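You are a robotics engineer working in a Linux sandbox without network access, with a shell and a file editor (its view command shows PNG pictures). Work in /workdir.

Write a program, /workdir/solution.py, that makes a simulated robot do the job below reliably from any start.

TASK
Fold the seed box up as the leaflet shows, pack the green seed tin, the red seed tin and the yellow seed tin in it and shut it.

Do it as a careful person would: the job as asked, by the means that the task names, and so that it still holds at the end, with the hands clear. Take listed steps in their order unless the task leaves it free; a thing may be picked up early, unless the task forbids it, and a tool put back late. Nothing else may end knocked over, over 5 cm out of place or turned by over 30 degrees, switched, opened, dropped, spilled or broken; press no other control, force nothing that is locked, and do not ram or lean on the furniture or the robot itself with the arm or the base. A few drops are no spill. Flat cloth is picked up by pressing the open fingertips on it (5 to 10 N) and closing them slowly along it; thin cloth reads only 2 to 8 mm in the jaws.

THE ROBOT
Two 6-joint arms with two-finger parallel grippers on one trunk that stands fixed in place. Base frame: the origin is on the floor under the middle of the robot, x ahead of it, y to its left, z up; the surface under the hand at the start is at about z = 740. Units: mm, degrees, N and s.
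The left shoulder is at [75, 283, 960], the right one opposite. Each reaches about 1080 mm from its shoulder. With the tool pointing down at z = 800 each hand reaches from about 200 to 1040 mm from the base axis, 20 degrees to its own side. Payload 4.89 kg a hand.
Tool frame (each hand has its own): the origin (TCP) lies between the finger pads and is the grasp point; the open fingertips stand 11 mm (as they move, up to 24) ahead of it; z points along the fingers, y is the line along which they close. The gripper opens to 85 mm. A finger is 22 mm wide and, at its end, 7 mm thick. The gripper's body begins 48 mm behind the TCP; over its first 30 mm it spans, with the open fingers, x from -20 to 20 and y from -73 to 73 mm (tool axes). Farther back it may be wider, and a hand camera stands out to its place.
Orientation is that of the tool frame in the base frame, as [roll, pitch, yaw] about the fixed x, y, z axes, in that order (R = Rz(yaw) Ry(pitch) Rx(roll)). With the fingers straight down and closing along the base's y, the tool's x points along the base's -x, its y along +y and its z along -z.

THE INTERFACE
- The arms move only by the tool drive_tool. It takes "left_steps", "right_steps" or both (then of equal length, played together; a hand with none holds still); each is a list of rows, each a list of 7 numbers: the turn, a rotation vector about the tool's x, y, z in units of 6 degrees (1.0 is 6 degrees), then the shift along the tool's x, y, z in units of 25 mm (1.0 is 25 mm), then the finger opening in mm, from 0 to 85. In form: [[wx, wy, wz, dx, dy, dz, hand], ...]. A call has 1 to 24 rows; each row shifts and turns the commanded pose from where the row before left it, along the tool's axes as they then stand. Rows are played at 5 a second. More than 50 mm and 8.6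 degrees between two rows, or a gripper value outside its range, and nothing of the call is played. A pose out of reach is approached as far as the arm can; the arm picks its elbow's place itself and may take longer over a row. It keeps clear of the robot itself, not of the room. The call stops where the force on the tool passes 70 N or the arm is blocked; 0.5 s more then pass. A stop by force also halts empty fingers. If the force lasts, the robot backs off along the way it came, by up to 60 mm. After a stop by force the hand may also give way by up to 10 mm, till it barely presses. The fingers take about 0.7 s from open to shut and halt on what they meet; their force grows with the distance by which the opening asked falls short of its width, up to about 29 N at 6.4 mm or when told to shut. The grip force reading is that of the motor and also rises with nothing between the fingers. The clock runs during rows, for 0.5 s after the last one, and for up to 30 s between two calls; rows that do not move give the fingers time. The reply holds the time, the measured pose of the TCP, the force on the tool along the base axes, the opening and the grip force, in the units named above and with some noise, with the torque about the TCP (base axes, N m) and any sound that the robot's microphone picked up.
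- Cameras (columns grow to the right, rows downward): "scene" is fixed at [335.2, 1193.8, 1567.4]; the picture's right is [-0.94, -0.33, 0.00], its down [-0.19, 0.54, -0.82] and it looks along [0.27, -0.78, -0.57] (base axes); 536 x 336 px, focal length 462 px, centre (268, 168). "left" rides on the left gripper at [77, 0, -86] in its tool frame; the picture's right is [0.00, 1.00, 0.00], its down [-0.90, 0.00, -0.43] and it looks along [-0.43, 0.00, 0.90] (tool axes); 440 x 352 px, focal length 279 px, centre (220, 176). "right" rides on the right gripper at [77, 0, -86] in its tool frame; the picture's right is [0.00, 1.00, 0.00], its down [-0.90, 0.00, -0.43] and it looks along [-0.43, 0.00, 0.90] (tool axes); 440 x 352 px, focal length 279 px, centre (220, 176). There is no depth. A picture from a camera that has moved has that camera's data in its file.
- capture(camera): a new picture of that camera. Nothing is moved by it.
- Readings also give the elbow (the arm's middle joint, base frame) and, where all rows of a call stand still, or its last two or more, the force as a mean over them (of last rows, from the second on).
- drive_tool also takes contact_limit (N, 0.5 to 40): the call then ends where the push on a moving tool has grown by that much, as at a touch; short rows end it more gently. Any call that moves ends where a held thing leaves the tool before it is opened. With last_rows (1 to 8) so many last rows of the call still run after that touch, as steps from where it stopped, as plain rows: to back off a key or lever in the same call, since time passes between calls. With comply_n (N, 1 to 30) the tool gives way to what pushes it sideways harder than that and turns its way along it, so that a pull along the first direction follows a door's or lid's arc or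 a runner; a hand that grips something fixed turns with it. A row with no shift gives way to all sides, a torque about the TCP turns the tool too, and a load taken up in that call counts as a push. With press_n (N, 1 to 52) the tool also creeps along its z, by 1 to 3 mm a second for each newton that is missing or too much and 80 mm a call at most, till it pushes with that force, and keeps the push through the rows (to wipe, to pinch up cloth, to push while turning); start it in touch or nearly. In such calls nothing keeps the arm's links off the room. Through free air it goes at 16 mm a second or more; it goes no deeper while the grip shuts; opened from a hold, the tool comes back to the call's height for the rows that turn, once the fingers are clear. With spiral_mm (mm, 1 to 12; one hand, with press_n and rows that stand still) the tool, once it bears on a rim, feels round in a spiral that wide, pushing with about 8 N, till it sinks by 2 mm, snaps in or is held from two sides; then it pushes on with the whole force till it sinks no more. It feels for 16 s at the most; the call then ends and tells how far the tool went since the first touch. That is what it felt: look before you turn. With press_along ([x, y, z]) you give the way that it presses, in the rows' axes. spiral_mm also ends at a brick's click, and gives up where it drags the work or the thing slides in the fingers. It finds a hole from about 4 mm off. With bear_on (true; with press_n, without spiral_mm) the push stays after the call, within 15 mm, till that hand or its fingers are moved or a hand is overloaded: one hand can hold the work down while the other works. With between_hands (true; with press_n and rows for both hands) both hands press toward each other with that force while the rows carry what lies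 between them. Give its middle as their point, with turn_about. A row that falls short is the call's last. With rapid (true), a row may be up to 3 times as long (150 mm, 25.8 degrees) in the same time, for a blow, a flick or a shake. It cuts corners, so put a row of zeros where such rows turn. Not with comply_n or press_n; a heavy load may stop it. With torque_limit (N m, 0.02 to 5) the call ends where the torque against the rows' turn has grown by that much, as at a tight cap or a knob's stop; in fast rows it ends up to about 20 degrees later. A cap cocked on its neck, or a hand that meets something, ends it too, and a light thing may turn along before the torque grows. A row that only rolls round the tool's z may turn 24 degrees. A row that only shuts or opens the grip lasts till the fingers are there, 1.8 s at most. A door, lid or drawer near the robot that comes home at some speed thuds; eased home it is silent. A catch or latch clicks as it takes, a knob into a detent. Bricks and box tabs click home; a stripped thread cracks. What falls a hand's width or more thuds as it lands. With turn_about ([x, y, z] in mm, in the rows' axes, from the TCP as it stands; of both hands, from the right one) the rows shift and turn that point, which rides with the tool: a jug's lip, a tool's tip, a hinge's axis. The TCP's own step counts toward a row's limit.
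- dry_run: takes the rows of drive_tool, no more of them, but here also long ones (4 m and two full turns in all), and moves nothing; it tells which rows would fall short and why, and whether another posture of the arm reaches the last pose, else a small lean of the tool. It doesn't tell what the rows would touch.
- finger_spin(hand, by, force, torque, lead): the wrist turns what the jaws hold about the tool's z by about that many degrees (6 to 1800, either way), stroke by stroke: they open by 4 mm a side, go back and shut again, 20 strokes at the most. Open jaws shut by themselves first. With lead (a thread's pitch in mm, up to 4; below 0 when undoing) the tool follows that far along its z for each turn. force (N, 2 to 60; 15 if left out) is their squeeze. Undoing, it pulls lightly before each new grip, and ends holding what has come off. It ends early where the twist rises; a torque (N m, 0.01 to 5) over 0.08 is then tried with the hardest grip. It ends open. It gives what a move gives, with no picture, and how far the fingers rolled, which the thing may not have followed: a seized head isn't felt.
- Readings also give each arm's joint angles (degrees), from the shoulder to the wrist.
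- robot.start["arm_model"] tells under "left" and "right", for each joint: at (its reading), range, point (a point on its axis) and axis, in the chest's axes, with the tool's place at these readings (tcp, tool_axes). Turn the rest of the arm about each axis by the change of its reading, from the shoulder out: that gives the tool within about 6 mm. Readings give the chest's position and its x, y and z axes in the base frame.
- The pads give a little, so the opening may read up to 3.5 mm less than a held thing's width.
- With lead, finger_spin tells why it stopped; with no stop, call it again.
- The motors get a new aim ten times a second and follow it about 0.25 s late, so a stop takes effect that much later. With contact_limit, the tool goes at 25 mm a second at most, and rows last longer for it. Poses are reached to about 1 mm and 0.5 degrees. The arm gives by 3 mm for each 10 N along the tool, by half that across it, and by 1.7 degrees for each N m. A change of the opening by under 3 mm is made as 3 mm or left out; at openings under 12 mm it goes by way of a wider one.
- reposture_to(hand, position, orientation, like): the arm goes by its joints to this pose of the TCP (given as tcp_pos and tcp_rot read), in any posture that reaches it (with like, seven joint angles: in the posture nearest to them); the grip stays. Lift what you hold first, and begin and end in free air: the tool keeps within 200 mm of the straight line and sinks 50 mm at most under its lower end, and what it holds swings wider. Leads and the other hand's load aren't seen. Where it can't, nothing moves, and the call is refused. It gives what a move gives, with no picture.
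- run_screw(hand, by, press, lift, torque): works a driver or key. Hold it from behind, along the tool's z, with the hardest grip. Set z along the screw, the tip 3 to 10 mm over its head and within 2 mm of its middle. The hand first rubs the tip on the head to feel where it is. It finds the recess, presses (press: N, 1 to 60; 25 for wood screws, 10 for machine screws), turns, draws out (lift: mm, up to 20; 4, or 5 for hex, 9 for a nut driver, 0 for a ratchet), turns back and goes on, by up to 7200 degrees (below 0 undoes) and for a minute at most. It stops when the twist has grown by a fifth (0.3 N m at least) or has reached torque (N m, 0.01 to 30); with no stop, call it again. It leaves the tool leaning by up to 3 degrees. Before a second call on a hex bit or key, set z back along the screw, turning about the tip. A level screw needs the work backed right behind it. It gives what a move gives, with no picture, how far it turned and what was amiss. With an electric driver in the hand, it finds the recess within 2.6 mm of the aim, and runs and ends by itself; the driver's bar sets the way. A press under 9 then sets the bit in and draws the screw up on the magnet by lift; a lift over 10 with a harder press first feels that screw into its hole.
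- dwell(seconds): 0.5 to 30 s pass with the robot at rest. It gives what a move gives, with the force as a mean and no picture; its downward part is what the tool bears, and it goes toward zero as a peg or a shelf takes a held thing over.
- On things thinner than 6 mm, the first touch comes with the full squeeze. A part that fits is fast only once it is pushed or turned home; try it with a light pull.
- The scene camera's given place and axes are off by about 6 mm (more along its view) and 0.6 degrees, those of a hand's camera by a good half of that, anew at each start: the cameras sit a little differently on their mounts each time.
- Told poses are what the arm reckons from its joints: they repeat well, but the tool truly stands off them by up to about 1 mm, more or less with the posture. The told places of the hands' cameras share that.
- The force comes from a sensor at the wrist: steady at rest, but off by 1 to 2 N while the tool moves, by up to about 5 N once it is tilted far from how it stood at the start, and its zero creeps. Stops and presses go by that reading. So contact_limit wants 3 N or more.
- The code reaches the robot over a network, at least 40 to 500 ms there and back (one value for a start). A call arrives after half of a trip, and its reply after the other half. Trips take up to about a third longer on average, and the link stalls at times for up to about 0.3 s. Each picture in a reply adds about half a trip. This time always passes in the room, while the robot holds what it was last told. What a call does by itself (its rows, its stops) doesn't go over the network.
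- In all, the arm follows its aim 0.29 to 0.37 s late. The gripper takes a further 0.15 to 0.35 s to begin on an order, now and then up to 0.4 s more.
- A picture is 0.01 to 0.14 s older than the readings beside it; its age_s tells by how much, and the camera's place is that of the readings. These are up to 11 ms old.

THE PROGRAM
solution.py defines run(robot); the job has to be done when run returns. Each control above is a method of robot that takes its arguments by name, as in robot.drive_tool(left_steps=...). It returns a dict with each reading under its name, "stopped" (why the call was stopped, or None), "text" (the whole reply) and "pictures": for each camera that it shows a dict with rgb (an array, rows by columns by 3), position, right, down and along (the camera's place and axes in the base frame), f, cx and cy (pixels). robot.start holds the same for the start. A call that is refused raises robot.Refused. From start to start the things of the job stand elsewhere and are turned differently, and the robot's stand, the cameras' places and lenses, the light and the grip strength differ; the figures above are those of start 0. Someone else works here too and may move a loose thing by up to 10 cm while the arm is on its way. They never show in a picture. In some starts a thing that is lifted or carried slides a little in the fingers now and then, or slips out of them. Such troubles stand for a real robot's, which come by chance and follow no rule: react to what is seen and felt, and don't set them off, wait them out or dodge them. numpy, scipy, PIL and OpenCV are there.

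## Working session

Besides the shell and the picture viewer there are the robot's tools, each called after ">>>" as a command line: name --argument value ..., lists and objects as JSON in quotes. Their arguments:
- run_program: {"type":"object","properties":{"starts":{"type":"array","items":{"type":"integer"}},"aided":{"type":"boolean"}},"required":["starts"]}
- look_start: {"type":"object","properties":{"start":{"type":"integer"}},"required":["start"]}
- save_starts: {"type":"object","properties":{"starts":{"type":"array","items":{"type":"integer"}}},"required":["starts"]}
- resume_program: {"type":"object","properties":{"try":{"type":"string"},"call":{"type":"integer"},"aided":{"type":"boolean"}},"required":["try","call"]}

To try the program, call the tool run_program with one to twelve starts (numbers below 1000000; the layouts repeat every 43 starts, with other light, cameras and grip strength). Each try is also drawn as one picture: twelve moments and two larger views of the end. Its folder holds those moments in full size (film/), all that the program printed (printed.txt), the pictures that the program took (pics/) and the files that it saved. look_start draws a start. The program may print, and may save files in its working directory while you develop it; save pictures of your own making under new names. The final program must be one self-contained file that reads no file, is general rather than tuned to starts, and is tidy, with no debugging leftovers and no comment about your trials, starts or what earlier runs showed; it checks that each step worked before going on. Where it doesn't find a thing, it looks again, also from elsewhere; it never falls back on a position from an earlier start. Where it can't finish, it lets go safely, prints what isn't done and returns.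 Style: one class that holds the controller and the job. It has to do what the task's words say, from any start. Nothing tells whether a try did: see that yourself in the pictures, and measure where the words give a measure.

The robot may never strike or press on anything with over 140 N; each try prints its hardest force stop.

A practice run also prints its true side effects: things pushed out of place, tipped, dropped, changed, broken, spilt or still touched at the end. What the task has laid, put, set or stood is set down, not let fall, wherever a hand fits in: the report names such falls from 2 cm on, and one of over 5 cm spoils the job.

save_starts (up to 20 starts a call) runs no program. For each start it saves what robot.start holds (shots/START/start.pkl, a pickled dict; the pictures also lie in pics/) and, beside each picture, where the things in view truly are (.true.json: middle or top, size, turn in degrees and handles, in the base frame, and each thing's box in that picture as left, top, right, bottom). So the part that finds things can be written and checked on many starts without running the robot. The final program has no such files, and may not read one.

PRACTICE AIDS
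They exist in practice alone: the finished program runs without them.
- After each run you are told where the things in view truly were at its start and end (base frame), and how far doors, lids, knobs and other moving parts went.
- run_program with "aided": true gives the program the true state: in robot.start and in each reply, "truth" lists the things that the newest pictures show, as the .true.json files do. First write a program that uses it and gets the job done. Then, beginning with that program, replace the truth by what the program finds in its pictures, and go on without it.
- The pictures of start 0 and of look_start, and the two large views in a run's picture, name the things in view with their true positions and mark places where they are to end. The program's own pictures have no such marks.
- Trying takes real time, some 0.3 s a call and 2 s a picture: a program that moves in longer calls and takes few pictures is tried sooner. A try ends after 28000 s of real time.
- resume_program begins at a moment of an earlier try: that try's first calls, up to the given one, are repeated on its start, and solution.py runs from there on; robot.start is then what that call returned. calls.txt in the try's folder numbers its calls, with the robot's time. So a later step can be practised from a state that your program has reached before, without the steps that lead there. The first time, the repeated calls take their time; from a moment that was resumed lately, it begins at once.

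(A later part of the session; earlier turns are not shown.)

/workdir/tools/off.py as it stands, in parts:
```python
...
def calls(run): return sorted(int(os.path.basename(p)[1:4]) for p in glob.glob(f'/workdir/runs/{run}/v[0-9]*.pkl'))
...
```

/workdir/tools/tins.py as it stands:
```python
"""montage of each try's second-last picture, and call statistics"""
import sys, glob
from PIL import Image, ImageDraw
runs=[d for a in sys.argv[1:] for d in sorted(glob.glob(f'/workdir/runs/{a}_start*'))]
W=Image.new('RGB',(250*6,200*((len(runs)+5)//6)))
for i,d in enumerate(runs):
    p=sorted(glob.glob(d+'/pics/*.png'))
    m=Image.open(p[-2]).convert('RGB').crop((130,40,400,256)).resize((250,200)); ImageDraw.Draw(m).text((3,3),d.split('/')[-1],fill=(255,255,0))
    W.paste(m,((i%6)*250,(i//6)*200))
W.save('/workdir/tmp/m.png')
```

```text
truly, at the start (base frame, mm): seed box middle [669.0, 110.0, 741.0], turned 20.0 degrees; seed tin middle [596.0, -236.0, 749.0], turned 80.0 degrees; seed box inside top [668.0, 112.0, 743.0], turned 20.0 degrees; seed tin middle [767.0, -185.0, 749.0], turned -127.0 degrees; seed tin middle [908.0, -241.0, 749.0], turned 93.0 degrees; seed box back wall middle [629.0, 220.0, 741.0], turned to -0.0 degrees (shut 90.0, open 0.0); seed box right back ear middle [744.0, 261.0, 741.0], turned to 0.0 degrees (shut 90.0, open 0.0); seed box lid middle [591.0, 326.0, 741.0], turned to 0.0 degrees (shut 90.0, open 0.0); seed box right lid wing middle [695.0, 367.0, 741.0], turned to 0.0 degrees (shut 90.0, open 0.0); seed box right side middle [784.0, 151.0, 741.0], turned to 0.0 degrees (shut 90.0, open 0.0); seed box left back ear middle [514.0, 179.0, 741.0], turned to 0.0 degrees (shut 90.0, open 0.0); seed box inner wall middle [727.0, -54.0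, 741.0], turned to -0.0 degrees (shut 90.0, open 0.0); seed box left lid wing middle [485.0, 291.0, 741.0], turned to 0.0 degrees (shut 90.0, open 0.0); seed box left side middle [554.0, 69.0, 741.0], turned to 0.0 degrees (shut 90.0, open 0.0); seed box wall top middle [718.0, -28.0, 741.0], turned to -0.0 degrees (shut 90.0, open 0.0); seed box lid flap middle [555.0, 427.0, 741.0], turned to 0.0 degrees (shut 90.0, open 0.0)
truly, at the end (base frame, mm): seed box middle [607.0, 230.0, 741.0], turned 0.0 degrees; seed box inside top [607.0, 231.0, 743.0], turned 0.0 degrees; seed box wall top middle [607.0, 141.0, 793.0], turned to 88.7 degrees (shut 90.0, open 0.0); seed box lid flap middle [607.0, 149.0, 770.0], turned to 86.9 degrees (shut 90.0, open 0.0); seed box lid middle [607.0, 237.0, 792.0], turned to 92.8 degrees (shut 90.0, open 0.0); seed box inner wall middle [607.0, 145.0, 768.0], turned to 90.5 degrees (shut 90.0, open 0.0); seed box front wall middle [607.0, 138.0, 767.0], turned to 89.4 degrees (shut 90.0, open 0.0); seed box left lid wing middle [515.0, 233.0, 772.0], turned to 90.3 degrees (shut 90.0, open 0.0); seed box left side middle [511.0, 230.0, 767.0], turned to 90.2 degrees (shut 90.0, open 0.0); seed box right lid wing middle [698.0, 233.0, 772.0], turned to 92.8 degrees (shut 90.0, open 0.0); seed box right side middle [704.0, 229.0, 767.0], turned to 90.3 degrees (shut 90.0, open 0.0); seed box left back ear middle [539.0, 318.0, 767.0], turned to 89.5 degrees (shut 90.0, open 0.0); seed box back wall middle [607.0, 322.0, 767.0], turned to 87.5 degrees (shut 90.0, open 0.0); seed box right back ear middle [675.0, 318.0, 767.0], turned to 89.5 degrees (shut 90.0, open 0.0)
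truly, parts that move: seed box back wall turns from 90 (shut) to 0 (open) degrees: -0 at the start, -0 to 90.8 on the way, 87.5 at the end; seed box right back ear turns from 90 (shut) to 0 (open) degrees: 0 at the start, -77.7 to 172 on the way, 89.5 at the end; seed box lid turns from 90 (shut) to 0 (open) degrees: 0 at the start, -2.2 to 92.8 on the way, 92.8 at the end; seed box right lid wing turns from 90 (shut) to 0 (open) degrees: 0 at the start, 0 to 170.6 on the way, 92.8 at the end; seed box right side turns from 90 (shut) to 0 (open) degrees: 0 at the start, 0 to 160.7 on the way, 90.3 at the end; seed box left back ear turns from 90 (shut) to 0 (open) degrees: 0 at the start, -75.7 to 172 on the way, 89.5 at the end; seed box inner wall turns from 90 (shut) to 0 (open) degrees: -0 at the start, -1.6 to 108.9 on the way, 90.5 at the end; seed box left lid wing turns from 90 (shut) to 0 (open) degrees: 0 at the start, -0.1 to 165.6 on the way, 90.3 at the end
The box is folded, packed and shut.

start 136: the program ran to its end; ended at 686 s after 312 calls; force stops 0; side effects: none; picture: runs/070_start136/film.png
truly, at the start (base frame, mm): seed box middle [803.0, 146.0, 741.0], turned 28.0 degrees; seed tin middle [893.0, -138.0, 749.0], turned -9.0 degrees; seed box inside top [802.0, 148.0, 743.0], turned 28.0 degrees; seed tin middle [677.0, -127.0, 749.0], turned -131.0 degrees; seed tin middle [838.0, -261.0, 749.0], turned 142.0 degrees; seed box back wall middle [748.0, 250.0, 741.0], turned to -0.0 degrees (shut 90.0, open 0.0); seed box lid middle [696.0, 349.0, 741.0], turned to 0.0 degrees (shut 90.0, open 0.0); seed box left back ear middle [641.0, 193.0, 741.0], turned to 0.0 degrees (shut 90.0, open 0.0); seed box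 left lid wing middle [596.0, 300.0, 741.0], turned to 0.0 degrees (shut 90.0, open 0.0); seed box right back ear middle [857.0, 307.0, 741.0], turned to 0.0 degrees (shut 90.0, open 0.0); seed box right lid wing middle [794.0, 404.0, 741.0], turned to 0.0 degrees (shut 90.0, open 0.0); seed box lid flap middle [646.0, 445.0, 741.0], turned to 0.0 degrees (shut 90.0, open 0.0); seed box left side middle [695.0, 90.0, 741.0], turned to 0.0 degrees (shut 90.0, open 0.0); seed box right side middle [911.0, 203.0, 741.0], turned to 0.0 degrees (shut 90.0, open 0.0); seed box front wall middle [857.0, 43.0, 741.0], turned to -0.0 degrees (shut 90.0, open 0.0); seed box left front ear middle [749.0, -14.0, 741.0], turned to -0.0 degrees (shut 90.0, open 0.0)
truly, at the end (base frame, mm): seed box middle [659.0, 190.0, 741.0], turned 1.0 degrees; seed box inside top [659.0, 192.0, 743.0], turned 1.0 degrees; seed box wall top middle [660.0, 102.0, 793.0], turned to 87.1 degrees (shut 90.0, open 0.0); seed box lid flap middle [660.0, 110.0, 770.0], turned to 86.9 degrees (shut 90.0, open 0.0); seed box lid middle [658.0, 197.0, 792.0], turned to 92.8 degrees (shut 90.0, open 0.0); seed box inner wall middle [660.0, 105.0, 768.0], turned to 92.1 degrees (shut 90.0, open 0.0); seed box front wall middle [660.0, 98.0, 767.0], turned to 89.4 degrees (shut 90.0, open 0.0); seed box left lid wing middle [566.0, 193.0, 772.0], turned to 89.6 degrees (shut 90.0, open 0.0); seed box left side middle [562.0, 189.0, 767.0], turned to 90.3 degrees (shut 90.0, open 0.0); seed box right lid wing middle [749.0, 195.0, 772.0], turned to 93.9 degrees (shut 90.0, open 0.0); seed box right side middle [755.0, 191.0, 767.0], turned to 90.3 degrees (shut 90.0, open 0.0); seed box left back ear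 middle [590.0, 278.0, 767.0], turned to 89.7 degrees (shut 90.0, open 0.0); seed box back wall middle [657.0, 283.0, 767.0], turned to 87.5 degrees (shut 90.0, open 0.0); seed box right back ear middle [725.0, 279.0, 767.0], turned to 89.5 degrees (shut 90.0, open 0.0)
truly, parts that move: seed box back wall turns from 90 (shut) to 0 (open) degrees: -0 at the start, -0 to 90.8 on the way, 87.5 at the end; seed box lid turns from 90 (shut) to 0 (open) degrees: 0 at the start, -2.2 to 92.8 on the way, 92.8 at the end; seed box left back ear turns from 90 (shut) to 0 (open) degrees: 0 at the start, -75.6 to 172.1 on the way, 89.7 at the end; seed box left lid wing turns from 90 (shut) to 0 (open) degrees: 0 at the start, -0.4 to 167.9 on the way, 89.6 at the end; seed box right back ear turns from 90 (shut) to 0 (open) degrees: 0 at the start, -77.9 to 172.1 on the way, 89.5 at the end; seed box right lid wing turns from 90 (shut) to 0 (open) degrees: 0 at the start, 0 to 171.7 on the way, 93.9 at the end; seed box lid flap turns from 90 (shut) to 0 (open) degrees: 0 at the start, 0 to 108.8 on the way, 86.9 at the end; seed box left side turns from 90 (shut) to 0 (open) degrees: 0 at the start, -0.2 to 160.3 on the way, 90.3 at the end
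The box is folded, packed and shut.

start 137: the program ran to its end; ended at 695 s after 309 calls; force stops 0; side effects: none; picture: runs/070_start137/film.png
truly, at the start (base frame, mm): seed box middle [655.0, 139.0, 741.0], turned 1.0 degrees; seed tin middle [670.0, -135.0, 749.0], turned 27.0 degrees; seed box inside top [655.0, 140.0, 743.0], turned 1.0 degrees; seed tin middle [701.0, -291.0, 749.0], turned -123.0 degrees; seed tin middle [961.0, -142.0, 749.0], turned 93.0 degrees; seed box lid middle [650.0, 368.0, 741.0], turned to 0.0 degrees (shut 90.0, open 0.0); seed box right lid wing middle [762.0, 374.0, 741.0], turned to 0.0 degrees (shut 90.0, open 0.0); seed box back wall middle [653.0, 256.0, 741.0], turned to -0.0 degrees (shut 90.0, open 0.0); seed box right back ear middle [775.0, 258.0, 741.0], turned to 0.0 degrees (shut 90.0, open 0.0); seed box lid flap middle [648.0, 475.0, 741.0], turned to 0.0 degrees (shut 90.0, open 0.0); seed box left lid wing middle [538.0, 369.0, 741.0], turned to 0.0 degrees (shut 90.0, open 0.0); seed box left back ear middle [531.0, 253.0, 741.0], turned to 0.0 degrees (shut 90.0, open 0.0); seed box right side middle [777.0, 141.0, 741.0], turned to 0.0 degrees (shut 90.0, open 0.0); seed box left side middle [533.0, 136.0, 741.0], turned to 0.0 degrees (shut 90.0, open 0.0); leaflet middle [992.0, 158.0, 873.0], turned -86.0 degrees; seed box front wall middle [658.0, 21.0, 741.0], turned to -0.0 degrees (shut 90.0, open 0.0)
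truly, at the end (base frame, mm): seed box middle [609.0, 232.0, 741.0], turned -1.0 degrees; seed box inside top [609.0, 234.0, 743.0], turned -1.0 degrees; seed box wall top middle [608.0, 144.0, 793.0], turned to 87.2 degrees (shut 90.0, open 0.0); seed box lid flap middle [608.0, 152.0, 770.0], turned to 87.0 degrees (shut 90.0, open 0.0); seed box inner wall middle [608.0, 148.0, 768.0], turned to 92.0 degrees (shut 90.0, open 0.0); seed box lid middle [609.0, 239.0, 792.0], turned to 92.8 degrees (shut 90.0, open 0.0); seed box front wall middle [608.0, 140.0, 767.0], turned to 89.4 degrees (shut 90.0, open 0.0); seed box left lid wing middle [517.0, 237.0, 772.0], turned to 89.5 degrees (shut 90.0, open 0.0); seed box left side middle [513.0, 233.0, 767.0], turned to 90.2 degrees (shut 90.0, open 0.0); seed box right lid wing middle [700.0, 235.0, 772.0], turned to 93.3 degrees (shut 90.0, open 0.0); seed box right side middle [705.0, 231.0, 767.0], turned to 90.3 degrees (shut 90.0, open 0.0); seed box left back ear middle [542.0, 321.0, 767.0], turned to 89.5 degrees (shut 90.0, open 0.0); seed box back wall middle [610.0, 325.0, 767.0], turned to 87.5 degrees (shut 90.0, open 0.0); seed box right back ear middle [678.0, 320.0, 767.0], turned to 89.5 degrees (shut 90.0, open 0.0); leaflet middle [992.0, 158.0, 873.0], turned -86.0 degrees
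truly, parts that move: seed box lid turns from 90 (shut) to 0 (open) degrees: 0 at the start, -2.3 to 92.8 on the way, 92.8 at the end; seed box right lid wing turns from 90 (shut) to 0 (open) degrees: 0 at the start, 0 to 169.4 on the way, 93.3 at the end; seed box back wall turns from 90 (shut) to 0 (open) degrees: -0 at the start, -0 to 90.8 on the way, 87.5 at the end; seed box right back ear turns from 90 (shut) to 0 (open) degrees: 0 at the start, -78.3 to 172.1 on the way, 89.5 at the end; seed box lid flap turns from 90 (shut) to 0 (open) degrees: 0 at the start, 0 to 105.2 on the way, 87 at the end; seed box left lid wing turns from 90 (shut) to 0 (open) degrees: 0 at the start, 0 to 167.2 on the way, 89.5 at the end; seed box left back ear turns from 90 (shut) to 0 (open) degrees: 0 at the start, -76 to 172.1 on the way, 89.5 at the end; seed box right side turns from 90 (shut) to 0 (open) degrees: 0 at the start, 0 to 160.9 on the way, 90.3 at the end
The box is folded, packed and shut.

start 138: the program ran to its end; ended at 735 s after 328 calls; force stops 1, the hardest at 70 N; side effects: none; picture: runs/070_start138/film.png
truly, at the start (base frame, mm): seed box middle [815.0, 207.0, 741.0], turned 4.0 degrees; seed tin middle [741.0, -161.0, 749.0], turned -73.0 degrees; seed box inside top [815.0, 209.0, 743.0], turned 4.0 degrees; seed tin middle [911.0, -59.0, 749.0], turned -89.0 degrees; seed tin middle [936.0, -186.0, 749.0], turned 22.0 degrees; seed box left side middle [693.0, 198.0, 741.0], turned to 0.0 degrees (shut 90.0, open 0.0); seed box left back ear middle [685.0, 315.0, 741.0], turned to 0.0 degrees (shut 90.0, open 0.0); seed box left front ear middle [702.0, 81.0, 741.0], turned to -0.0 degrees (shut 90.0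, open 0.0); seed box left lid wing middle [687.0, 431.0, 741.0], turned to 0.0 degrees (shut 90.0, open 0.0); seed box inner wall middle [828.0, 33.0, 741.0], turned to -0.0 degrees (shut 90.0, open 0.0); seed box back wall middle [807.0, 324.0, 741.0], turned to -0.0 degrees (shut 90.0, open 0.0); seed box wall top middle [826.0, 61.0, 741.0], turned to -0.0 degrees (shut 90.0, open 0.0); seed box front wall middle [824.0, 90.0, 741.0], turned to -0.0 degrees (shut 90.0, open 0.0)
truly, at the end (base frame, mm): seed box middle [709.0, 144.0, 741.0], turned -1.0 degrees; seed box wall top middle [708.0, 55.0, 793.0], turned to 89.0 degrees (shut 90.0, open 0.0); seed box lid flap middle [708.0, 64.0, 771.0], turned to 87.1 degrees (shut 90.0, open 0.0); seed box lid middle [709.0, 151.0, 792.0], turned to 92.5 degrees (shut 90.0, open 0.0); seed box inner wall middle [708.0, 59.0, 768.0], turned to 90.2 degrees (shut 90.0, open 0.0); seed box front wall middle [708.0, 52.0, 767.0], turned to 89.4 degrees (shut 90.0, open 0.0); seed box left lid wing middle [617.0, 149.0, 772.0], turned to 90.0 degrees (shut 90.0, open 0.0); seed box left side middle [612.0, 145.0, 767.0], turned to 90.2 degrees (shut 90.0, open 0.0); seed box right lid wing middle [799.0, 146.0, 772.0], turned to 94.0 degrees (shut 90.0, open 0.0); seed box right side middle [805.0, 143.0, 767.0], turned to 90.3 degrees (shut 90.0, open 0.0); seed box left back ear middle [642.0, 233.0, 767.0], turned to 89.5 degrees (shut 90.0, open 0.0); seed box back wall middle [710.0, 237.0, 767.0], turned to 87.5 degrees (shut 90.0, open 0.0); seed box right back ear middle [778.0, 231.0, 767.0], turned to 89.5 degrees (shut 90.0, open 0.0)
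truly, parts that move: seed box left side turns from 90 (shut) to 0 (open) degrees: 0 at the start, -0.3 to 160.3 on the way, 90.2 at the end; seed box left back ear turns from 90 (shut) to 0 (open) degrees: 0 at the start, -76 to 172 on the way, 89.5 at the end; seed box left front ear turns from 90 (shut) to 0 (open) degrees: -0 at the start, -76.5 to 161.6 on the way, 89.6 at the end; seed box left lid wing turns from 90 (shut) to 0 (open) degrees: 0 at the start, -0.5 to 169.4 on the way, 90 at the end; seed box inner wall turns from 90 (shut) to 0 (open) degrees: -0 at the start, -1.4 to 108.8 on the way, 90.2 at the end; seed box back wall turns from 90 (shut) to 0 (open) degrees: -0 at the start, -0 to 90.8 on the way, 87.5 at the end; seed box wall top turns from 90 (shut) to 0 (open) degrees: -0 at the start, -0 to 98.6 on the way, 89 at the end; seed box front wall turns from 90 (shut) to 0 (open) degrees: -0 at the start, -0.1 to 90.5 on the way, 89.4 at the end
The box is folded, packed and shut.

start 140: the program ran to its end; ended at 662 s after 319 calls; force stops 0; side effects: none; picture: runs/070_start140/film.png
truly, at the start (base frame, mm): seed box middle [838.0, 5.0, 741.0], turned 26.0 degrees; seed tin middle [661.0, -118.0, 749.0], turned 83.0 degrees; seed box inside top [837.0, 7.0, 743.0], turned 26.0 degrees; seed tin middle [674.0, -303.0, 749.0], turned -83.0 degrees; seed tin middle [935.0, -264.0, 749.0], turned 144.0 degrees; seed box left lid wing middle [634.0, 164.0, 741.0], turned to 0.0 degrees (shut 90.0, open 0.0); seed box left back ear middle [677.0, 55.0, 741.0], turned to 0.0 degrees (shut 90.0, open 0.0); seed box lid middle [736.0, 210.0, 741.0], turned to 0.0 degrees (shut 90.0, open 0.0); seed box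 lid flap middle [688.0, 307.0, 741.0], turned to 0.0 degrees (shut 90.0, open 0.0); seed box back wall middle [786.0, 110.0, 741.0], turned to -0.0 degrees (shut 90.0, open 0.0); seed box left side middle [729.0, -49.0, 741.0], turned to 0.0 degrees (shut 90.0, open 0.0); seed box left front ear middle [781.0, -154.0, 741.0], turned to -0.0 degrees (shut 90.0, open 0.0); seed box right lid wing middle [835.0, 263.0, 741.0], turned to 0.0 degrees (shut 90.0, open 0.0); seed box right back ear middle [895.0, 164.0, 741.0], turned to 0.0 degrees (shut 90.0, open 0.0)
truly, at the end (base frame, mm): seed box middle [708.0, 149.0, 741.0], turned 1.0 degrees; seed box wall top middle [710.0, 61.0, 793.0], turned to 90.0 degrees (shut 90.0, open 0.0); seed box lid flap middle [709.0, 69.0, 770.0], turned to 86.9 degrees (shut 90.0, open 0.0); seed box lid middle [708.0, 156.0, 792.0], turned to 92.8 degrees (shut 90.0, open 0.0); seed box inner wall middle [710.0, 65.0, 767.0], turned to 89.2 degrees (shut 90.0, open 0.0); seed box front wall middle [710.0, 57.0, 767.0], turned to 89.4 degrees (shut 90.0, open 0.0); seed box left lid wing middle [615.0, 151.0, 772.0], turned to 88.9 degrees (shut 90.0, open 0.0); seed box left side middle [611.0, 147.0, 767.0], turned to 90.3 degrees (shut 90.0, open 0.0); seed box right lid wing middle [799.0, 155.0, 772.0], turned to 92.5 degrees (shut 90.0, open 0.0); seed box right side middle [804.0, 151.0, 767.0], turned to 90.3 degrees (shut 90.0, open 0.0); seed box left back ear middle [638.0, 236.0, 767.0], turned to 89.6 degrees (shut 90.0, open 0.0); seed box back wall middle [706.0, 242.0, 767.0], turned to 87.5 degrees (shut 90.0, open 0.0); seed box right back ear middle [774.0, 239.0, 767.0], turned to 89.5 degrees (shut 90.0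, open 0.0)
truly, parts that move: seed box left lid wing turns from 90 (shut) to 0 (open) degrees: 0 at the start, -0.1 to 167.8 on the way, 88.9 at the end; seed box left back ear turns from 90 (shut) to 0 (open) degrees: 0 at the start, -76.1 to 172.1 on the way, 89.6 at the end; seed box lid turns from 90 (shut) to 0 (open) degrees: 0 at the start, -4.4 to 92.8 on the way, 92.8 at the end; seed box lid flap turns from 90 (shut) to 0 (open) degrees: 0 at the start, 0 to 108.7 on the way, 86.9 at the end; seed box back wall turns from 90 (shut) to 0 (open) degrees: -0 at the start, -0 to 90.8 on the way, 87.5 at the end; seed box left side turns from 90 (shut) to 0 (open) degrees: 0 at the start, -0.2 to 160.2 on the way, 90.3 at the end; seed box left front ear turns from 90 (shut) to 0 (open) degrees: -0 at the start, -76.2 to 160.4 on the way, 89.6 at the end; seed box right lid wing turns from 90 (shut) to 0 (open) degrees: 0 at the start, 0 to 170.8 on the way, 92.5 at the end
The box is folded, packed and shut.

start 141: the program ran to its end; ended at 750 s after 358 calls; force stops 0; side effects: none; picture: runs/070_start141/film.png
truly, at the start (base frame, mm): seed box middle [752.0, 239.0, 741.0], turned -22.0 degrees; seed tin middle [740.0, -213.0, 749.0], turned -97.0 degrees; seed box inside top [753.0, 240.0, 743.0], turned -22.0 degrees; seed tin middle [758.0, -50.0, 749.0], turned 2.0 degrees; seed tin middle [859.0, -269.0, 749.0], turned 101.0 degrees; seed box left back ear middle [683.0, 393.0, 741.0], turned to 0.0 degrees (shut 90.0, open 0.0); seed box left side middle [639.0, 284.0, 741.0], turned to 0.0 degrees (shut 90.0, open 0.0); seed box left lid wing middle [735.0, 496.0, 741.0], turned to 0.0 degrees (shut 90.0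, open 0.0); seed box back wall middle [796.0, 347.0, 741.0], turned to -0.0 degrees (shut 90.0, open 0.0); seed box lid middle [838.0, 451.0, 741.0], turned to 0.0 degrees (shut 90.0, open 0.0); seed box left front ear middle [595.0, 175.0, 741.0], turned to -0.0 degrees (shut 90.0, open 0.0); seed box right back ear middle [909.0, 301.0, 741.0], turned to 0.0 degrees (shut 90.0, open 0.0); seed box front wall middle [708.0, 130.0, 741.0], turned to -0.0 degrees (shut 90.0, open 0.0); seed box lid flap middle [878.0, 551.0, 741.0], turned to 0.0 degrees (shut 90.0, open 0.0); seed box right lid wing middle [943.0, 412.0, 741.0], turned to 0.0 degrees (shut 90.0, open 0.0); seed box right side middle [865.0, 193.0, 741.0], turned to 0.0 degrees (shut 90.0, open 0.0)
truly, at the end (base frame, mm): seed box middle [660.0, 190.0, 741.0], turned -1.0 degrees; seed box wall top middle [659.0, 101.0, 793.0], turned to 89.5 degrees (shut 90.0, open 0.0); seed box lid flap middle [659.0, 110.0, 770.0], turned to 86.9 degrees (shut 90.0, open 0.0); seed box lid middle [660.0, 197.0, 792.0], turned to 92.8 degrees (shut 90.0, open 0.0); seed box inner wall middle [659.0, 105.0, 767.0], turned to 89.7 degrees (shut 90.0, open 0.0); seed box front wall middle [659.0, 98.0, 767.0], turned to 89.4 degrees (shut 90.0, open 0.0); seed box left lid wing middle [568.0, 195.0, 772.0], turned to 90.1 degrees (shut 90.0, open 0.0); seed box left side middle [564.0, 191.0, 767.0], turned to 90.5 degrees (shut 90.0, open 0.0); seed box right lid wing middle [751.0, 193.0, 772.0], turned to 92.7 degrees (shut 90.0, open 0.0); seed box right side middle [756.0, 189.0, 767.0], turned to 90.6 degrees (shut 90.0, open 0.0); seed box left back ear middle [594.0, 279.0, 767.0], turned to 89.5 degrees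 (shut 90.0, open 0.0); seed box back wall middle [661.0, 283.0, 767.0], turned to 87.5 degrees (shut 90.0, open 0.0); seed box right back ear middle [729.0, 278.0, 767.0], turned to 89.5 degrees (shut 90.0, open 0.0); leaflet middle [1027.0, 143.0, 873.0], turned -93.0 degrees
truly, parts that move: seed box left back ear turns from 90 (shut) to 0 (open) degrees: 0 at the start, -76.3 to 172 on the way, 89.5 at the end; seed box left side turns from 90 (shut) to 0 (open) degrees: 0 at the start, -0.2 to 160.3 on the way, 90.5 at the end; seed box left lid wing turns from 90 (shut) to 0 (open) degrees: 0 at the start, -0.2 to 166.3 on the way, 90.1 at the end; seed box back wall turns from 90 (shut) to 0 (open) degrees: -0 at the start, -0 to 90.8 on the way, 87.5 at the end; seed box lid turns from 90 (shut) to 0 (open) degrees: 0 at the start, -2.3 to 92.8 on the way, 92.8 at the end; seed box left front ear turns from 90 (shut) to 0 (open) degrees: -0 at the start, -76.3 to 163.3 on the way, 89.6 at the end; seed box right back ear turns from 90 (shut) to 0 (open) degrees: 0 at the start, -77.9 to 172 on the way, 89.5 at the end; seed box front wall turns from 90 (shut) to 0 (open) degrees: -0 at the start, -0 to 90.5 on the way, 89.4 at the end
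The box is folded, packed and shut.

start 143: the program ran to its end; ended at 691 s after 307 calls; force stops 0; side effects: none; picture: runs/070_start143/film.png
truly, at the start (base frame, mm): seed box middle [762.0, 68.0, 741.0], turned 7.0 degrees; seed tin middle [849.0, -387.0, 749.0], turned 18.0 degrees; seed box inside top [762.0, 69.0, 743.0], turned 7.0 degrees; seed tin middle [764.0, -231.0, 749.0], turned 90.0 degrees; seed tin middle [967.0, -128.0, 749.0], turned 59.0 degrees; seed box left lid wing middle [623.0, 285.0, 741.0], turned to 0.0 degrees (shut 90.0, open 0.0); seed box left back ear middle [627.0, 169.0, 741.0], turned to 0.0 degrees (shut 90.0, open 0.0); seed box lid middle [735.0, 295.0, 741.0], turned to 0.0 degrees (shut 90.0, open 0.0); seed box back wall middle [748.0, 184.0, 741.0], turned to -0.0 degrees (shut 90.0, open 0.0); seed box left side middle [641.0, 53.0, 741.0], turned to 0.0 degrees (shut 90.0, open 0.0); seed box lid flap middle [722.0, 402.0, 741.0], turned to 0.0 degrees (shut 90.0, open 0.0); seed box right lid wing middle [845.0, 312.0, 741.0], turned to 0.0 degrees (shut 90.0, open 0.0); seed box right back ear middle [869.0, 198.0, 741.0], turned to 0.0 degrees (shut 90.0, open 0.0); seed box left front ear middle [655.0, -64.0, 741.0], turned to -0.0 degrees (shut 90.0, open 0.0)
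truly, at the end (base frame, mm): seed box middle [706.0, 149.0, 741.0], turned 2.0 degrees; seed box inside top [705.0, 151.0, 743.0], turned 2.0 degrees; seed box wall top middle [709.0, 60.0, 793.0], turned to 90.1 degrees (shut 90.0, open 0.0); seed box lid flap middle [709.0, 69.0, 770.0], turned to 86.8 degrees (shut 90.0, open 0.0); seed box lid middle [705.0, 156.0, 792.0], turned to 92.9 degrees (shut 90.0, open 0.0); seed box inner wall middle [709.0, 64.0, 767.0], turned to 89.1 degrees (shut 90.0, open 0.0); seed box front wall middle [709.0, 57.0, 767.0], turned to 89.4 degrees (shut 90.0, open 0.0); seed box left lid wing middle [613.0, 149.0, 772.0], turned to 89.1 degrees (shut 90.0, open 0.0); seed box left side middle [609.0, 145.0, 767.0], turned to 90.2 degrees (shut 90.0, open 0.0); seed box right lid wing middle [796.0, 157.0, 772.0], turned to 93.4 degrees (shut 90.0, open 0.0); seed box right side middle [802.0, 153.0, 767.0], turned to 90.2 degrees (shut 90.0, open 0.0); seed box left back ear middle [634.0, 234.0, 767.0], turned to 89.5 degrees (shut 90.0, open 0.0); seed box back wall middle [702.0, 242.0, 767.0], turned to 87.6 degrees (shut 90.0, open 0.0); seed box right back ear middle [770.0, 240.0, 767.0], turned to 89.5 degrees (shut 90.0, open 0.0)
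truly, parts that move: seed box left lid wing turns from 90 (shut) to 0 (open) degrees: 0 at the start, -0.7 to 165 on the way, 89.1 at the end; seed box left back ear turns from 90 (shut) to 0 (open) degrees: 0 at the start, -75.6 to 172 on the way, 89.5 at the end; seed box lid turns from 90 (shut) to 0 (open) degrees: 0 at the start, -2.4 to 92.9 on the way, 92.9 at the end; seed box back wall turns from 90 (shut) to 0 (open) degrees: -0 at the start, -0 to 90.8 on the way, 87.6 at the end; seed box left side turns from 90 (shut) to 0 (open) degrees: 0 at the start, -0.5 to 160.1 on the way, 90.2 at the end; seed box lid flap turns from 90 (shut) to 0 (open) degrees: 0 at the start, 0 to 105.1 on the way, 86.8 at the end; seed box right lid wing turns from 90 (shut) to 0 (open) degrees: 0 at the start, 0 to 169.2 on the way, 93.4 at the end; seed box right back ear turns from 90 (shut) to 0 (open) degrees: 0 at the start, -77.6 to 172 on the way, 89.5 at the end
The box is folded, packed and shut.

start 145: the program ran to its end; ended at 650 s after 301 calls; force stops 0; side effects: none; picture: runs/070_start145/film.png
truly, at the start (base frame, mm): seed box middle [747.0, 202.0, 741.0], turned 2.0 degrees; seed tin middle [956.0, -66.0, 749.0], turned 87.0 degrees; seed box inside top [746.0, 204.0, 743.0], turned 2.0 degrees; seed tin middle [783.0, -71.0, 749.0], turned 160.0 degrees; seed tin middle [727.0, -250.0, 749.0], turned 128.0 degrees; seed box left back ear middle [621.0, 315.0, 741.0], turned to 0.0 degrees (shut 90.0, open 0.0); seed box left side middle [624.0, 198.0, 741.0], turned to 0.0 degrees (shut 90.0, open 0.0); seed box left lid wing middle [627.0, 431.0, 741.0], turned to 0.0 degrees (shut 90.0, open 0.0); seed box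 back wall middle [743.0, 319.0, 741.0], turned to -0.0 degrees (shut 90.0, open 0.0); seed box lid middle [739.0, 431.0, 741.0], turned to 0.0 degrees (shut 90.0, open 0.0); seed box left front ear middle [628.0, 81.0, 741.0], turned to -0.0 degrees (shut 90.0, open 0.0); seed box front wall middle [750.0, 85.0, 741.0], turned to -0.0 degrees (shut 90.0, open 0.0); seed box right back ear middle [865.0, 323.0, 741.0], turned to 0.0 degrees (shut 90.0, open 0.0); seed box lid flap middle [736.0, 539.0, 741.0], turned to 0.0 degrees (shut 90.0, open 0.0); seed box wall top middle [751.0, 56.0, 741.0], turned to -0.0 degrees (shut 90.0, open 0.0); seed box right side middle [869.0, 206.0, 741.0], turned to 0.0 degrees (shut 90.0, open 0.0)
truly, at the end (base frame, mm): seed box middle [708.0, 145.0, 741.0], turned 1.0 degrees; seed box inside top [708.0, 146.0, 743.0], turned 1.0 degrees; seed box wall top middle [709.0, 56.0, 793.0], turned to 90.1 degrees (shut 90.0, open 0.0); seed box lid flap middle [709.0, 65.0, 772.0], turned to 87.3 degrees (shut 90.0, open 0.0); seed box lid middle [707.0, 152.0, 793.0], turned to 92.4 degrees (shut 90.0, open 0.0); seed box inner wall middle [709.0, 60.0, 767.0], turned to 89.1 degrees (shut 90.0, open 0.0); seed box front wall middle [709.0, 53.0, 767.0], turned to 89.4 degrees (shut 90.0, open 0.0); seed box left lid wing middle [615.0, 147.0, 773.0], turned to 89.5 degrees (shut 90.0, open 0.0); seed box left side middle [611.0, 144.0, 767.0], turned to 90.1 degrees (shut 90.0, open 0.0); seed box right lid wing middle [798.0, 150.0, 773.0], turned to 93.2 degrees (shut 90.0, open 0.0); seed box right side middle [804.0, 146.0, 767.0], turned to 90.1 degrees (shut 90.0, open 0.0); seed box left back ear middle [639.0, 232.0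, 767.0], turned to 89.5 degrees (shut 90.0, open 0.0); seed box back wall middle [706.0, 237.0, 767.0], turned to 87.5 degrees (shut 90.0, open 0.0); seed box right back ear middle [774.0, 234.0, 767.0], turned to 89.5 degrees (shut 90.0, open 0.0)
truly, parts that move: seed box left back ear turns from 90 (shut) to 0 (open) degrees: 0 at the start, -75.9 to 172.1 on the way, 89.5 at the end; seed box left side turns from 90 (shut) to 0 (open) degrees: 0 at the start, -0.2 to 160.4 on the way, 90.1 at the end; seed box left lid wing turns from 90 (shut) to 0 (open) degrees: 0 at the start, -0.2 to 167.6 on the way, 89.5 at the end; seed box back wall turns from 90 (shut) to 0 (open) degrees: -0 at the start, -0 to 90.8 on the way, 87.5 at the end; seed box lid turns from 90 (shut) to 0 (open) degrees: 0 at the start, -4.9 to 92.4 on the way, 92.4 at the end; seed box left front ear turns from 90 (shut) to 0 (open) degrees: -0 at the start, -76.6 to 160.5 on the way, 89.6 at the end; seed box front wall turns from 90 (shut) to 0 (open) degrees: -0 at the start, -0 to 90.5 on the way, 89.4 at the end; seed box right back ear turns from 90 (shut) to 0 (open) degrees: 0 at the start, -77.8 to 172 on the way, 89.5 at the end
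The box is folded, packed and shut.

start 147: the program ran to its end; ended at 753 s after 358 calls; force stops 0; side effects: none; picture: runs/070_start147/film.png
truly, at the start (base frame, mm): seed box middle [808.0, 199.0, 741.0], turned -15.0 degrees; seed tin middle [876.0, -235.0, 749.0], turned 15.0 degrees; seed box inside top [809.0, 201.0, 743.0], turned -15.0 degrees; seed tin middle [754.0, -146.0, 749.0], turned -41.0 degrees; seed tin middle [1017.0, -206.0, 749.0], turned -9.0 degrees; seed box left side middle [690.0, 230.0, 741.0], turned to 0.0 degrees (shut 90.0, open 0.0); seed box left front ear middle [660.0, 117.0, 741.0], turned to -0.0 degrees (shut 90.0, open 0.0); seed box left back ear middle [720.0, 343.0, 741.0], turned to 0.0 degrees (shut 90.0, open 0.0); seed box inner wall middle [764.0, 30.0, 741.0], turned to -0.0 degrees (shut 90.0, open 0.0); seed box front wall middle [778.0, 86.0, 741.0], turned to -0.0 degrees (shut 90.0, open 0.0); seed box left lid wing middle [759.0, 453.0, 741.0], turned to 0.0 degrees (shut 90.0, open 0.0); seed box back wall middle [838.0, 313.0, 741.0], turned to -0.0 degrees (shut 90.0, open 0.0); seed box wall top middle [771.0, 58.0, 741.0], turned to -0.0 degrees (shut 90.0, open 0.0)
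truly, at the end (base frame, mm): seed box middle [760.0, 85.0, 741.0], turned -1.0 degrees; seed box inside top [760.0, 86.0, 743.0], turned -1.0 degrees; seed box wall top middle [758.0, -4.0, 793.0], turned to 88.0 degrees (shut 90.0, open 0.0); seed box lid flap middle [758.0, 4.0, 771.0], turned to 87.0 degrees (shut 90.0, open 0.0); seed box lid middle [760.0, 92.0, 792.0], turned to 92.6 degrees (shut 90.0, open 0.0); seed box inner wall middle [758.0, 0.0, 768.0], turned to 91.2 degrees (shut 90.0, open 0.0); seed box front wall middle [758.0, -7.0, 767.0], turned to 89.4 degrees (shut 90.0, open 0.0); seed box left lid wing middle [668.0, 90.0, 772.0], turned to 89.6 degrees (shut 90.0, open 0.0); seed box left side middle [663.0, 86.0, 767.0], turned to 90.4 degrees (shut 90.0, open 0.0); seed box right lid wing middle [851.0, 86.0, 772.0], turned to 92.6 degrees (shut 90.0, open 0.0); seed box right side middle [856.0, 83.0, 767.0], turned to 90.4 degrees (shut 90.0, open 0.0); seed box left back ear middle [694.0, 174.0, 767.0], turned to 89.5 degrees (shut 90.0, open 0.0); seed box back wall middle [762.0, 177.0, 767.0], turned to 87.5 degrees (shut 90.0, open 0.0); seed box right back ear middle [829.0, 172.0, 767.0], turned to 89.5 degrees (shut 90.0, open 0.0); leaflet middle [1094.0, 199.0, 873.0], turned -97.0 degrees
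truly, parts that move: seed box left side turns from 90 (shut) to 0 (open) degrees: 0 at the start, -0.1 to 160.3 on the way, 90.4 at the end; seed box left front ear turns from 90 (shut) to 0 (open) degrees: -0 at the start, -76.3 to 162.8 on the way, 89.6 at the end; seed box left back ear turns from 90 (shut) to 0 (open) degrees: 0 at the start, -75.5 to 172.1 on the way, 89.5 at the end; seed box inner wall turns from 90 (shut) to 0 (open) degrees: -0 at the start, -1.6 to 108.8 on the way, 91.2 at the end; seed box front wall turns from 90 (shut) to 0 (open) degrees: -0 at the start, -0.1 to 91 on the way, 89.4 at the end; seed box left lid wing turns from 90 (shut) to 0 (open) degrees: 0 at the start, -0.3 to 165.8 on the way, 89.6 at the end; seed box back wall turns from 90 (shut) to 0 (open) degrees: -0 at the start, -0 to 90.8 on the way, 87.5 at the end; seed box wall top turns from 90 (shut) to 0 (open) degrees: -0 at the start, -0 to 98.2 on the way, 88 at the end
The box is folded, packed and shut.
```

```bash
cd /workdir && cp solution.py bak/solution_070.py && cp -r src bak/src_070 && python3 tools/tins.py 070; python3 - <<'EOF'
def load(d): return [l.split() for l in open(f'/workdir/runs/{d}/calls.txt')]
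for d in ('070_start138','070_start145'):
    c=load(d); t0=0; out=[]; seg=[]
    for n,t,_,k in c:
        t=float(t)
        if k=='capture':
            out.append(f"{n}@{t:.0f}({len(seg)})"); seg=[]
        else: seg.append(k)
    print(d,' '.join(out))
EOF
cat tools/hook.py | head -80
```

```text
070_start138 2@2(1) 3@2(0) 5@7(1) 12@20(6) 17@31(4) 19@35(1) 21@38(1) 24@42(2) 26@44(1) 32@56(5) 34@60(1) 36@64(1) 38@67(1) 44@80(5) 46@85(1) 48@89(1) 55@103(6) 60@114(4) 62@116(1) 65@120(2) 69@128(3) 83@161(13) 97@194(13) 109@220(11) 119@252(9) 129@283(9) 135@296(5) 141@312(5) 147@329(5) 164@378(16) 174@406(9) 184@427(9) 190@446(5) 196@460(5) 202@472(5) 215@497(12) 228@522(12) 239@546(10) 245@558(5) 254@581(8) 258@589(3) 261@595(2) 270@616(8) 273@621(2) 282@641(8) 284@644(1) 291@656(6) 293@658(1) 302@680(8) 328@735(25)
070_start145 2@1(1) 3@2(0) 5@6(1) 12@18(6) 17@28(4) 19@31(1) 21@33(1) 24@37(2) 26@39(1) 32@51(5) 34@54(1) 36@57(1) 38@61(1) 44@73(5) 46@78(1) 48@81(1) 54@93(5) 68@124(13) 82@156(13) 92@186(9) 102@217(9) 108@229(5) 114@245(5) 120@261(5) 137@309(16) 146@334(8) 156@354(9) 162@373(5) 168@387(5) 174@398(5) 187@421(12) 200@446(12) 211@468(10) 217@479(5) 226@503(8) 230@510(3) 233@515(2) 240@527(6) 242@530(1) 251@548(8) 253@551(1) 262@572(8) 265@578(2) 274@597(8) 301@649(26)
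"""dev logging around the job class"""
import glob, inspect, os, pickle, time, traceback, copy
import numpy as np
from boxm import true_frame
np.set_printoptions(precision=1, suppress=True, linewidth=200)
SKIP = {'call', 'drive', 'go', '<genexpr>', 'wrapper', 'run', 'repeat', '<module>', 'snap', '<listcomp>', '<lambda>'}
AB = lambda n: ''.join(w[0] for w in n.split()).upper()
def f(a): return '(' + ','.join(f'{x:.0f}' if abs(x) > 99 else f'{x:.1f}' for x in a) + ')'
def run(Job, robot, G, stop=None, script=None):
    LOG = open('log.txt', 'w', buffering=1); t0 = time.time()
    def log(*a): print(*a, file=LOG)
    class Dev(Job):
        truth = {}; ttins = []; n = 0; last_ang = {}; done = []
        def take(s, r):
            t = r.get('truth')
            if t:
                t = t['things'] if isinstance(t, dict) else t
                s.truth = {x['name'].replace('seed box ', ''): x for x in t}
                s.ttins = [x for x in t if x['name'] == 'seed tin']
        def where(s):
            st = [x for x in inspect.stack(0) if x.filename.endswith('solution.py') and x.function not in SKIP]
            return '<'.join(x.function for x in st[:2])
        def tb(s):
            try: return np.array(true_frame(s.truth))
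            except Exception: return None
        def angs(s):
            cur = {AB(n): x['now'] for n, x in s.truth.items() if 'now' in x}
            ch = {k: v for k, v in cur.items() if abs(v - s.last_ang.get(k, 0)) > 1.5}
            s.last_ang = {**s.last_ang, **ch}
            out = ' '.join(f'{k}={v:.0f}' for k, v in sorted(ch.items()))
            tb = s.tb()
            if tb is not None and (getattr(s, 'last_tb', None) is None or np.abs((tb - s.last_tb) * (1, 1, 3)).max() > 1):
                s.last_tb = tb; out += f' BOX({tb[0]:.1f},{tb[1]:.1f},{tb[2]:.1f})'
            b = s.truth.get('seed box')
            if b and b.get('tilt', 0) > 1: out += f" tilt{b['tilt']}"
            return out
        def call(s, control, **a):
            r = Job.call(s, control, **a); s.n += 1; s.take(r)
            out = f"{s.n} {s.now['clock']:.0f} {s.where()}"
            if control == 'capture': out += ' CAP ' + a['camera']
            else:
                opt = ''.join(f' {k[:5]}={a[k]}' for k in ('press_n', 'contact_limit') if k in a)
                out += opt
                for h in ('left', 'right'):
                    F = np.array(s.now[h + '_contact_force'])
                    if h + '_steps' in a:
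                        e = s.measured(h)[0] - s.aims[h][0]
                        tip = s.fingertip(h) if s.box is not None else s.measured(h)[0]
                        out += f" |{h[0]}{len(a[h + '_steps'])} {f(tip)} w{s.opening(h):.1f}"
                        if np.abs(e).max() > 1.5: out += f' e{f(e)}'
                        if np.abs(F).max() > 3: out += f' F{f(F)}'
                    elif np.abs(F).max() > 5: out += f' |{h[0]} F{f(F)}'
                extra = [l[:110] for l in r['text'].split('\n') if l and not l.startswith(('clock', 'left_', 'right_', 'chest', 'stops so', 'left joints', 'right joints'))]
                if extra or r['stopped']: out += f" >> {r['stopped']!r:.40} {extra}"
            log(out, s.angs())
            return r
        def snap(s, hand):
            v = Job.snap(s, hand); v.n = s.n
            pickle.dump(dict(state=s.state(), truth=s.truth, ttins=s.ttins, hand=hand, where=s.where()), open(f'v{s.n:03d}.pkl', 'wb'))
            return v
        def fit_box(s, views, box, hinges=None, mounts=(), **k):
            fit = Job.fit_box(s, views, box, hinges, mounts, **k); tb = s.tb()
            if 'reaches' in k and not mounts: return fit
            same = np.abs(fit.box - getattr(s, 'last_fit', 0)).max() < 1 and s.n == getattr(s, 'last_n', 0); s.last_fit, s.last_n = fit.box, s.n
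            if not same: log(f"      fit {f(fit.box)} m{fit.matched} s{fit.share:.2f}" + (f' err{f(fit.box - tb)}' if tb is not None else '')
                + ''.join(f' {AB(h)}={fit.folds[h]:.0f}' for h in hinges or ()) + ''.join(f' {h}{np.round(fit.mounts[h], 2).tolist()}' for h in mounts))
            return fit
        def likeliest(s, view, options):
            o = Job.likeliest(s, view, options)
            if len(options) > 1 and options.index(o): log('      likeliest', options.index(o), list(o.values()))
            return o
        def find_tin(s, view, colour, *a, **k):
            t = Job.find_tin(s, view, colour, *a, **k)
            if t and (t.whole or 'look_at_tin' in s.where() or 'pack_next' in s.where()) and (s.n < 4 or 'tin' in s.where() or 'pack' in s.where()) and not s.where().startswith('note_tins<look_at'):
                near = min(s.ttins, key=lambda x: np.linalg.norm(np.array(x['centre'][:2]) - t.at), default=None)
                log(f"      tin {colour} {f(t.at)} {t.turn:.0f} {f(t.size)} {'whole' if t.whole else 'part'}" + (f" err{f(t.at - near['centre'][:2])} {(t.turn - near['yaw'] + 90) % 180 - 90:.0f}" if near else ''))
            return t
        def state(s):
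            return copy.deepcopy({k: v for k, v in s.__dict__.items() if k not in ('robot',) and not callable(v)} | {'now': {k: v for k, v in s.now.items() if k != 'pictures'}})
        def repeat(s, what, action, *a, **k):
```

View /workdir/tmp/m.png

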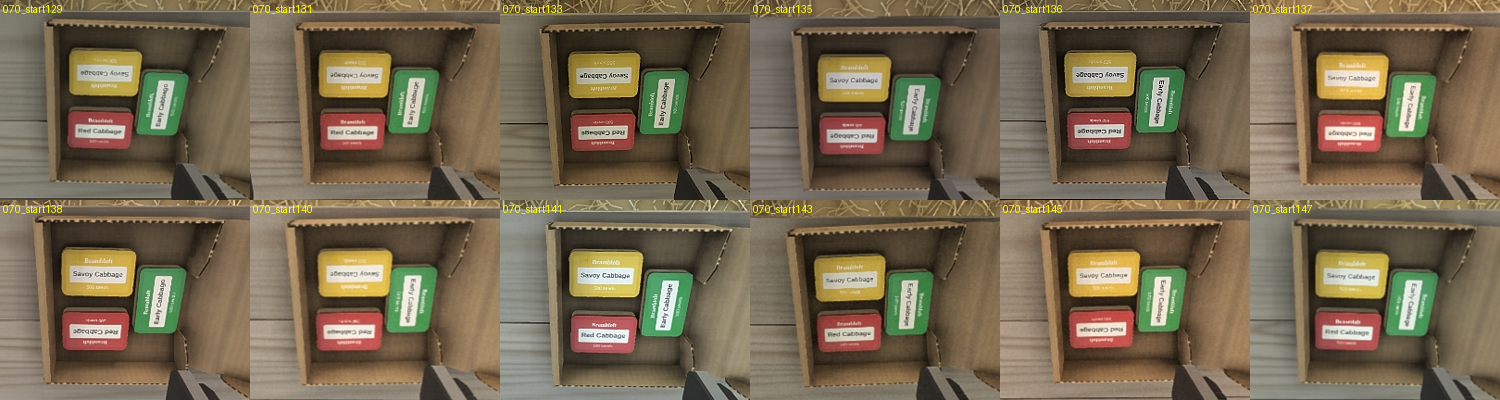

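```bash
cd /workdir && sed -n 46,72p runs/070_start138/calls.txt | tr '\n' ';'; echo; sed -n 46,56p runs/070_start145/calls.txt | tr '\n' ';'; python3 - <<'EOF'
import glob
from PIL import Image, ImageDraw
p=sorted(glob.glob('/workdir/runs/070_start138/pics/*.png'))
p=[f for f in p if 55<=int(f.split('/')[-1][:3])<=110][:8]
W=Image.new('RGB',(330*4,264*2))
for i,f in enumerate(p):
    m=Image.open(f).convert('RGB').resize((330,264)); ImageDraw.Draw(m).text((3,3),f.split('/')[-1],fill=(255,255,0))
    W.paste(m,((i%4)*330,(i//4)*264))
W.save('/workdir/tmp/m.png')
EOF
```

```text
46 85.0 s capture;47 88.6 s drive_tool;48 88.7 s capture;49 92.5 s drive_tool;50 95.3 s drive_tool;51 96.8 s drive_tool;52 99.1 s drive_tool;53 100.1 s drive_tool;54 103.0 s drive_tool;55 103.2 s capture;56 105.8 s drive_tool;57 108.5 s drive_tool;58 111.5 s drive_tool;59 113.5 s drive_tool;60 113.7 s capture;61 115.5 s drive_tool;62 115.7 s capture;63 117.4 s drive_tool;64 119.7 s drive_tool;65 119.9 s capture;66 122.8 s drive_tool;67 125.7 s drive_tool;68 127.8 s drive_tool;69 128.0 s capture;70 131.7 s drive_tool;71 132.9 s drive_tool;72 135.0 s drive_tool;
46 77.8 s capture;47 81.2 s drive_tool;48 81.3 s capture;49 83.8 s drive_tool;50 86.0 s drive_tool;51 88.8 s drive_tool;52 90.8 s drive_tool;53 92.9 s drive_tool;54 93.0 s capture;55 95.7 s drive_tool;56 96.8 s drive_tool;
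```

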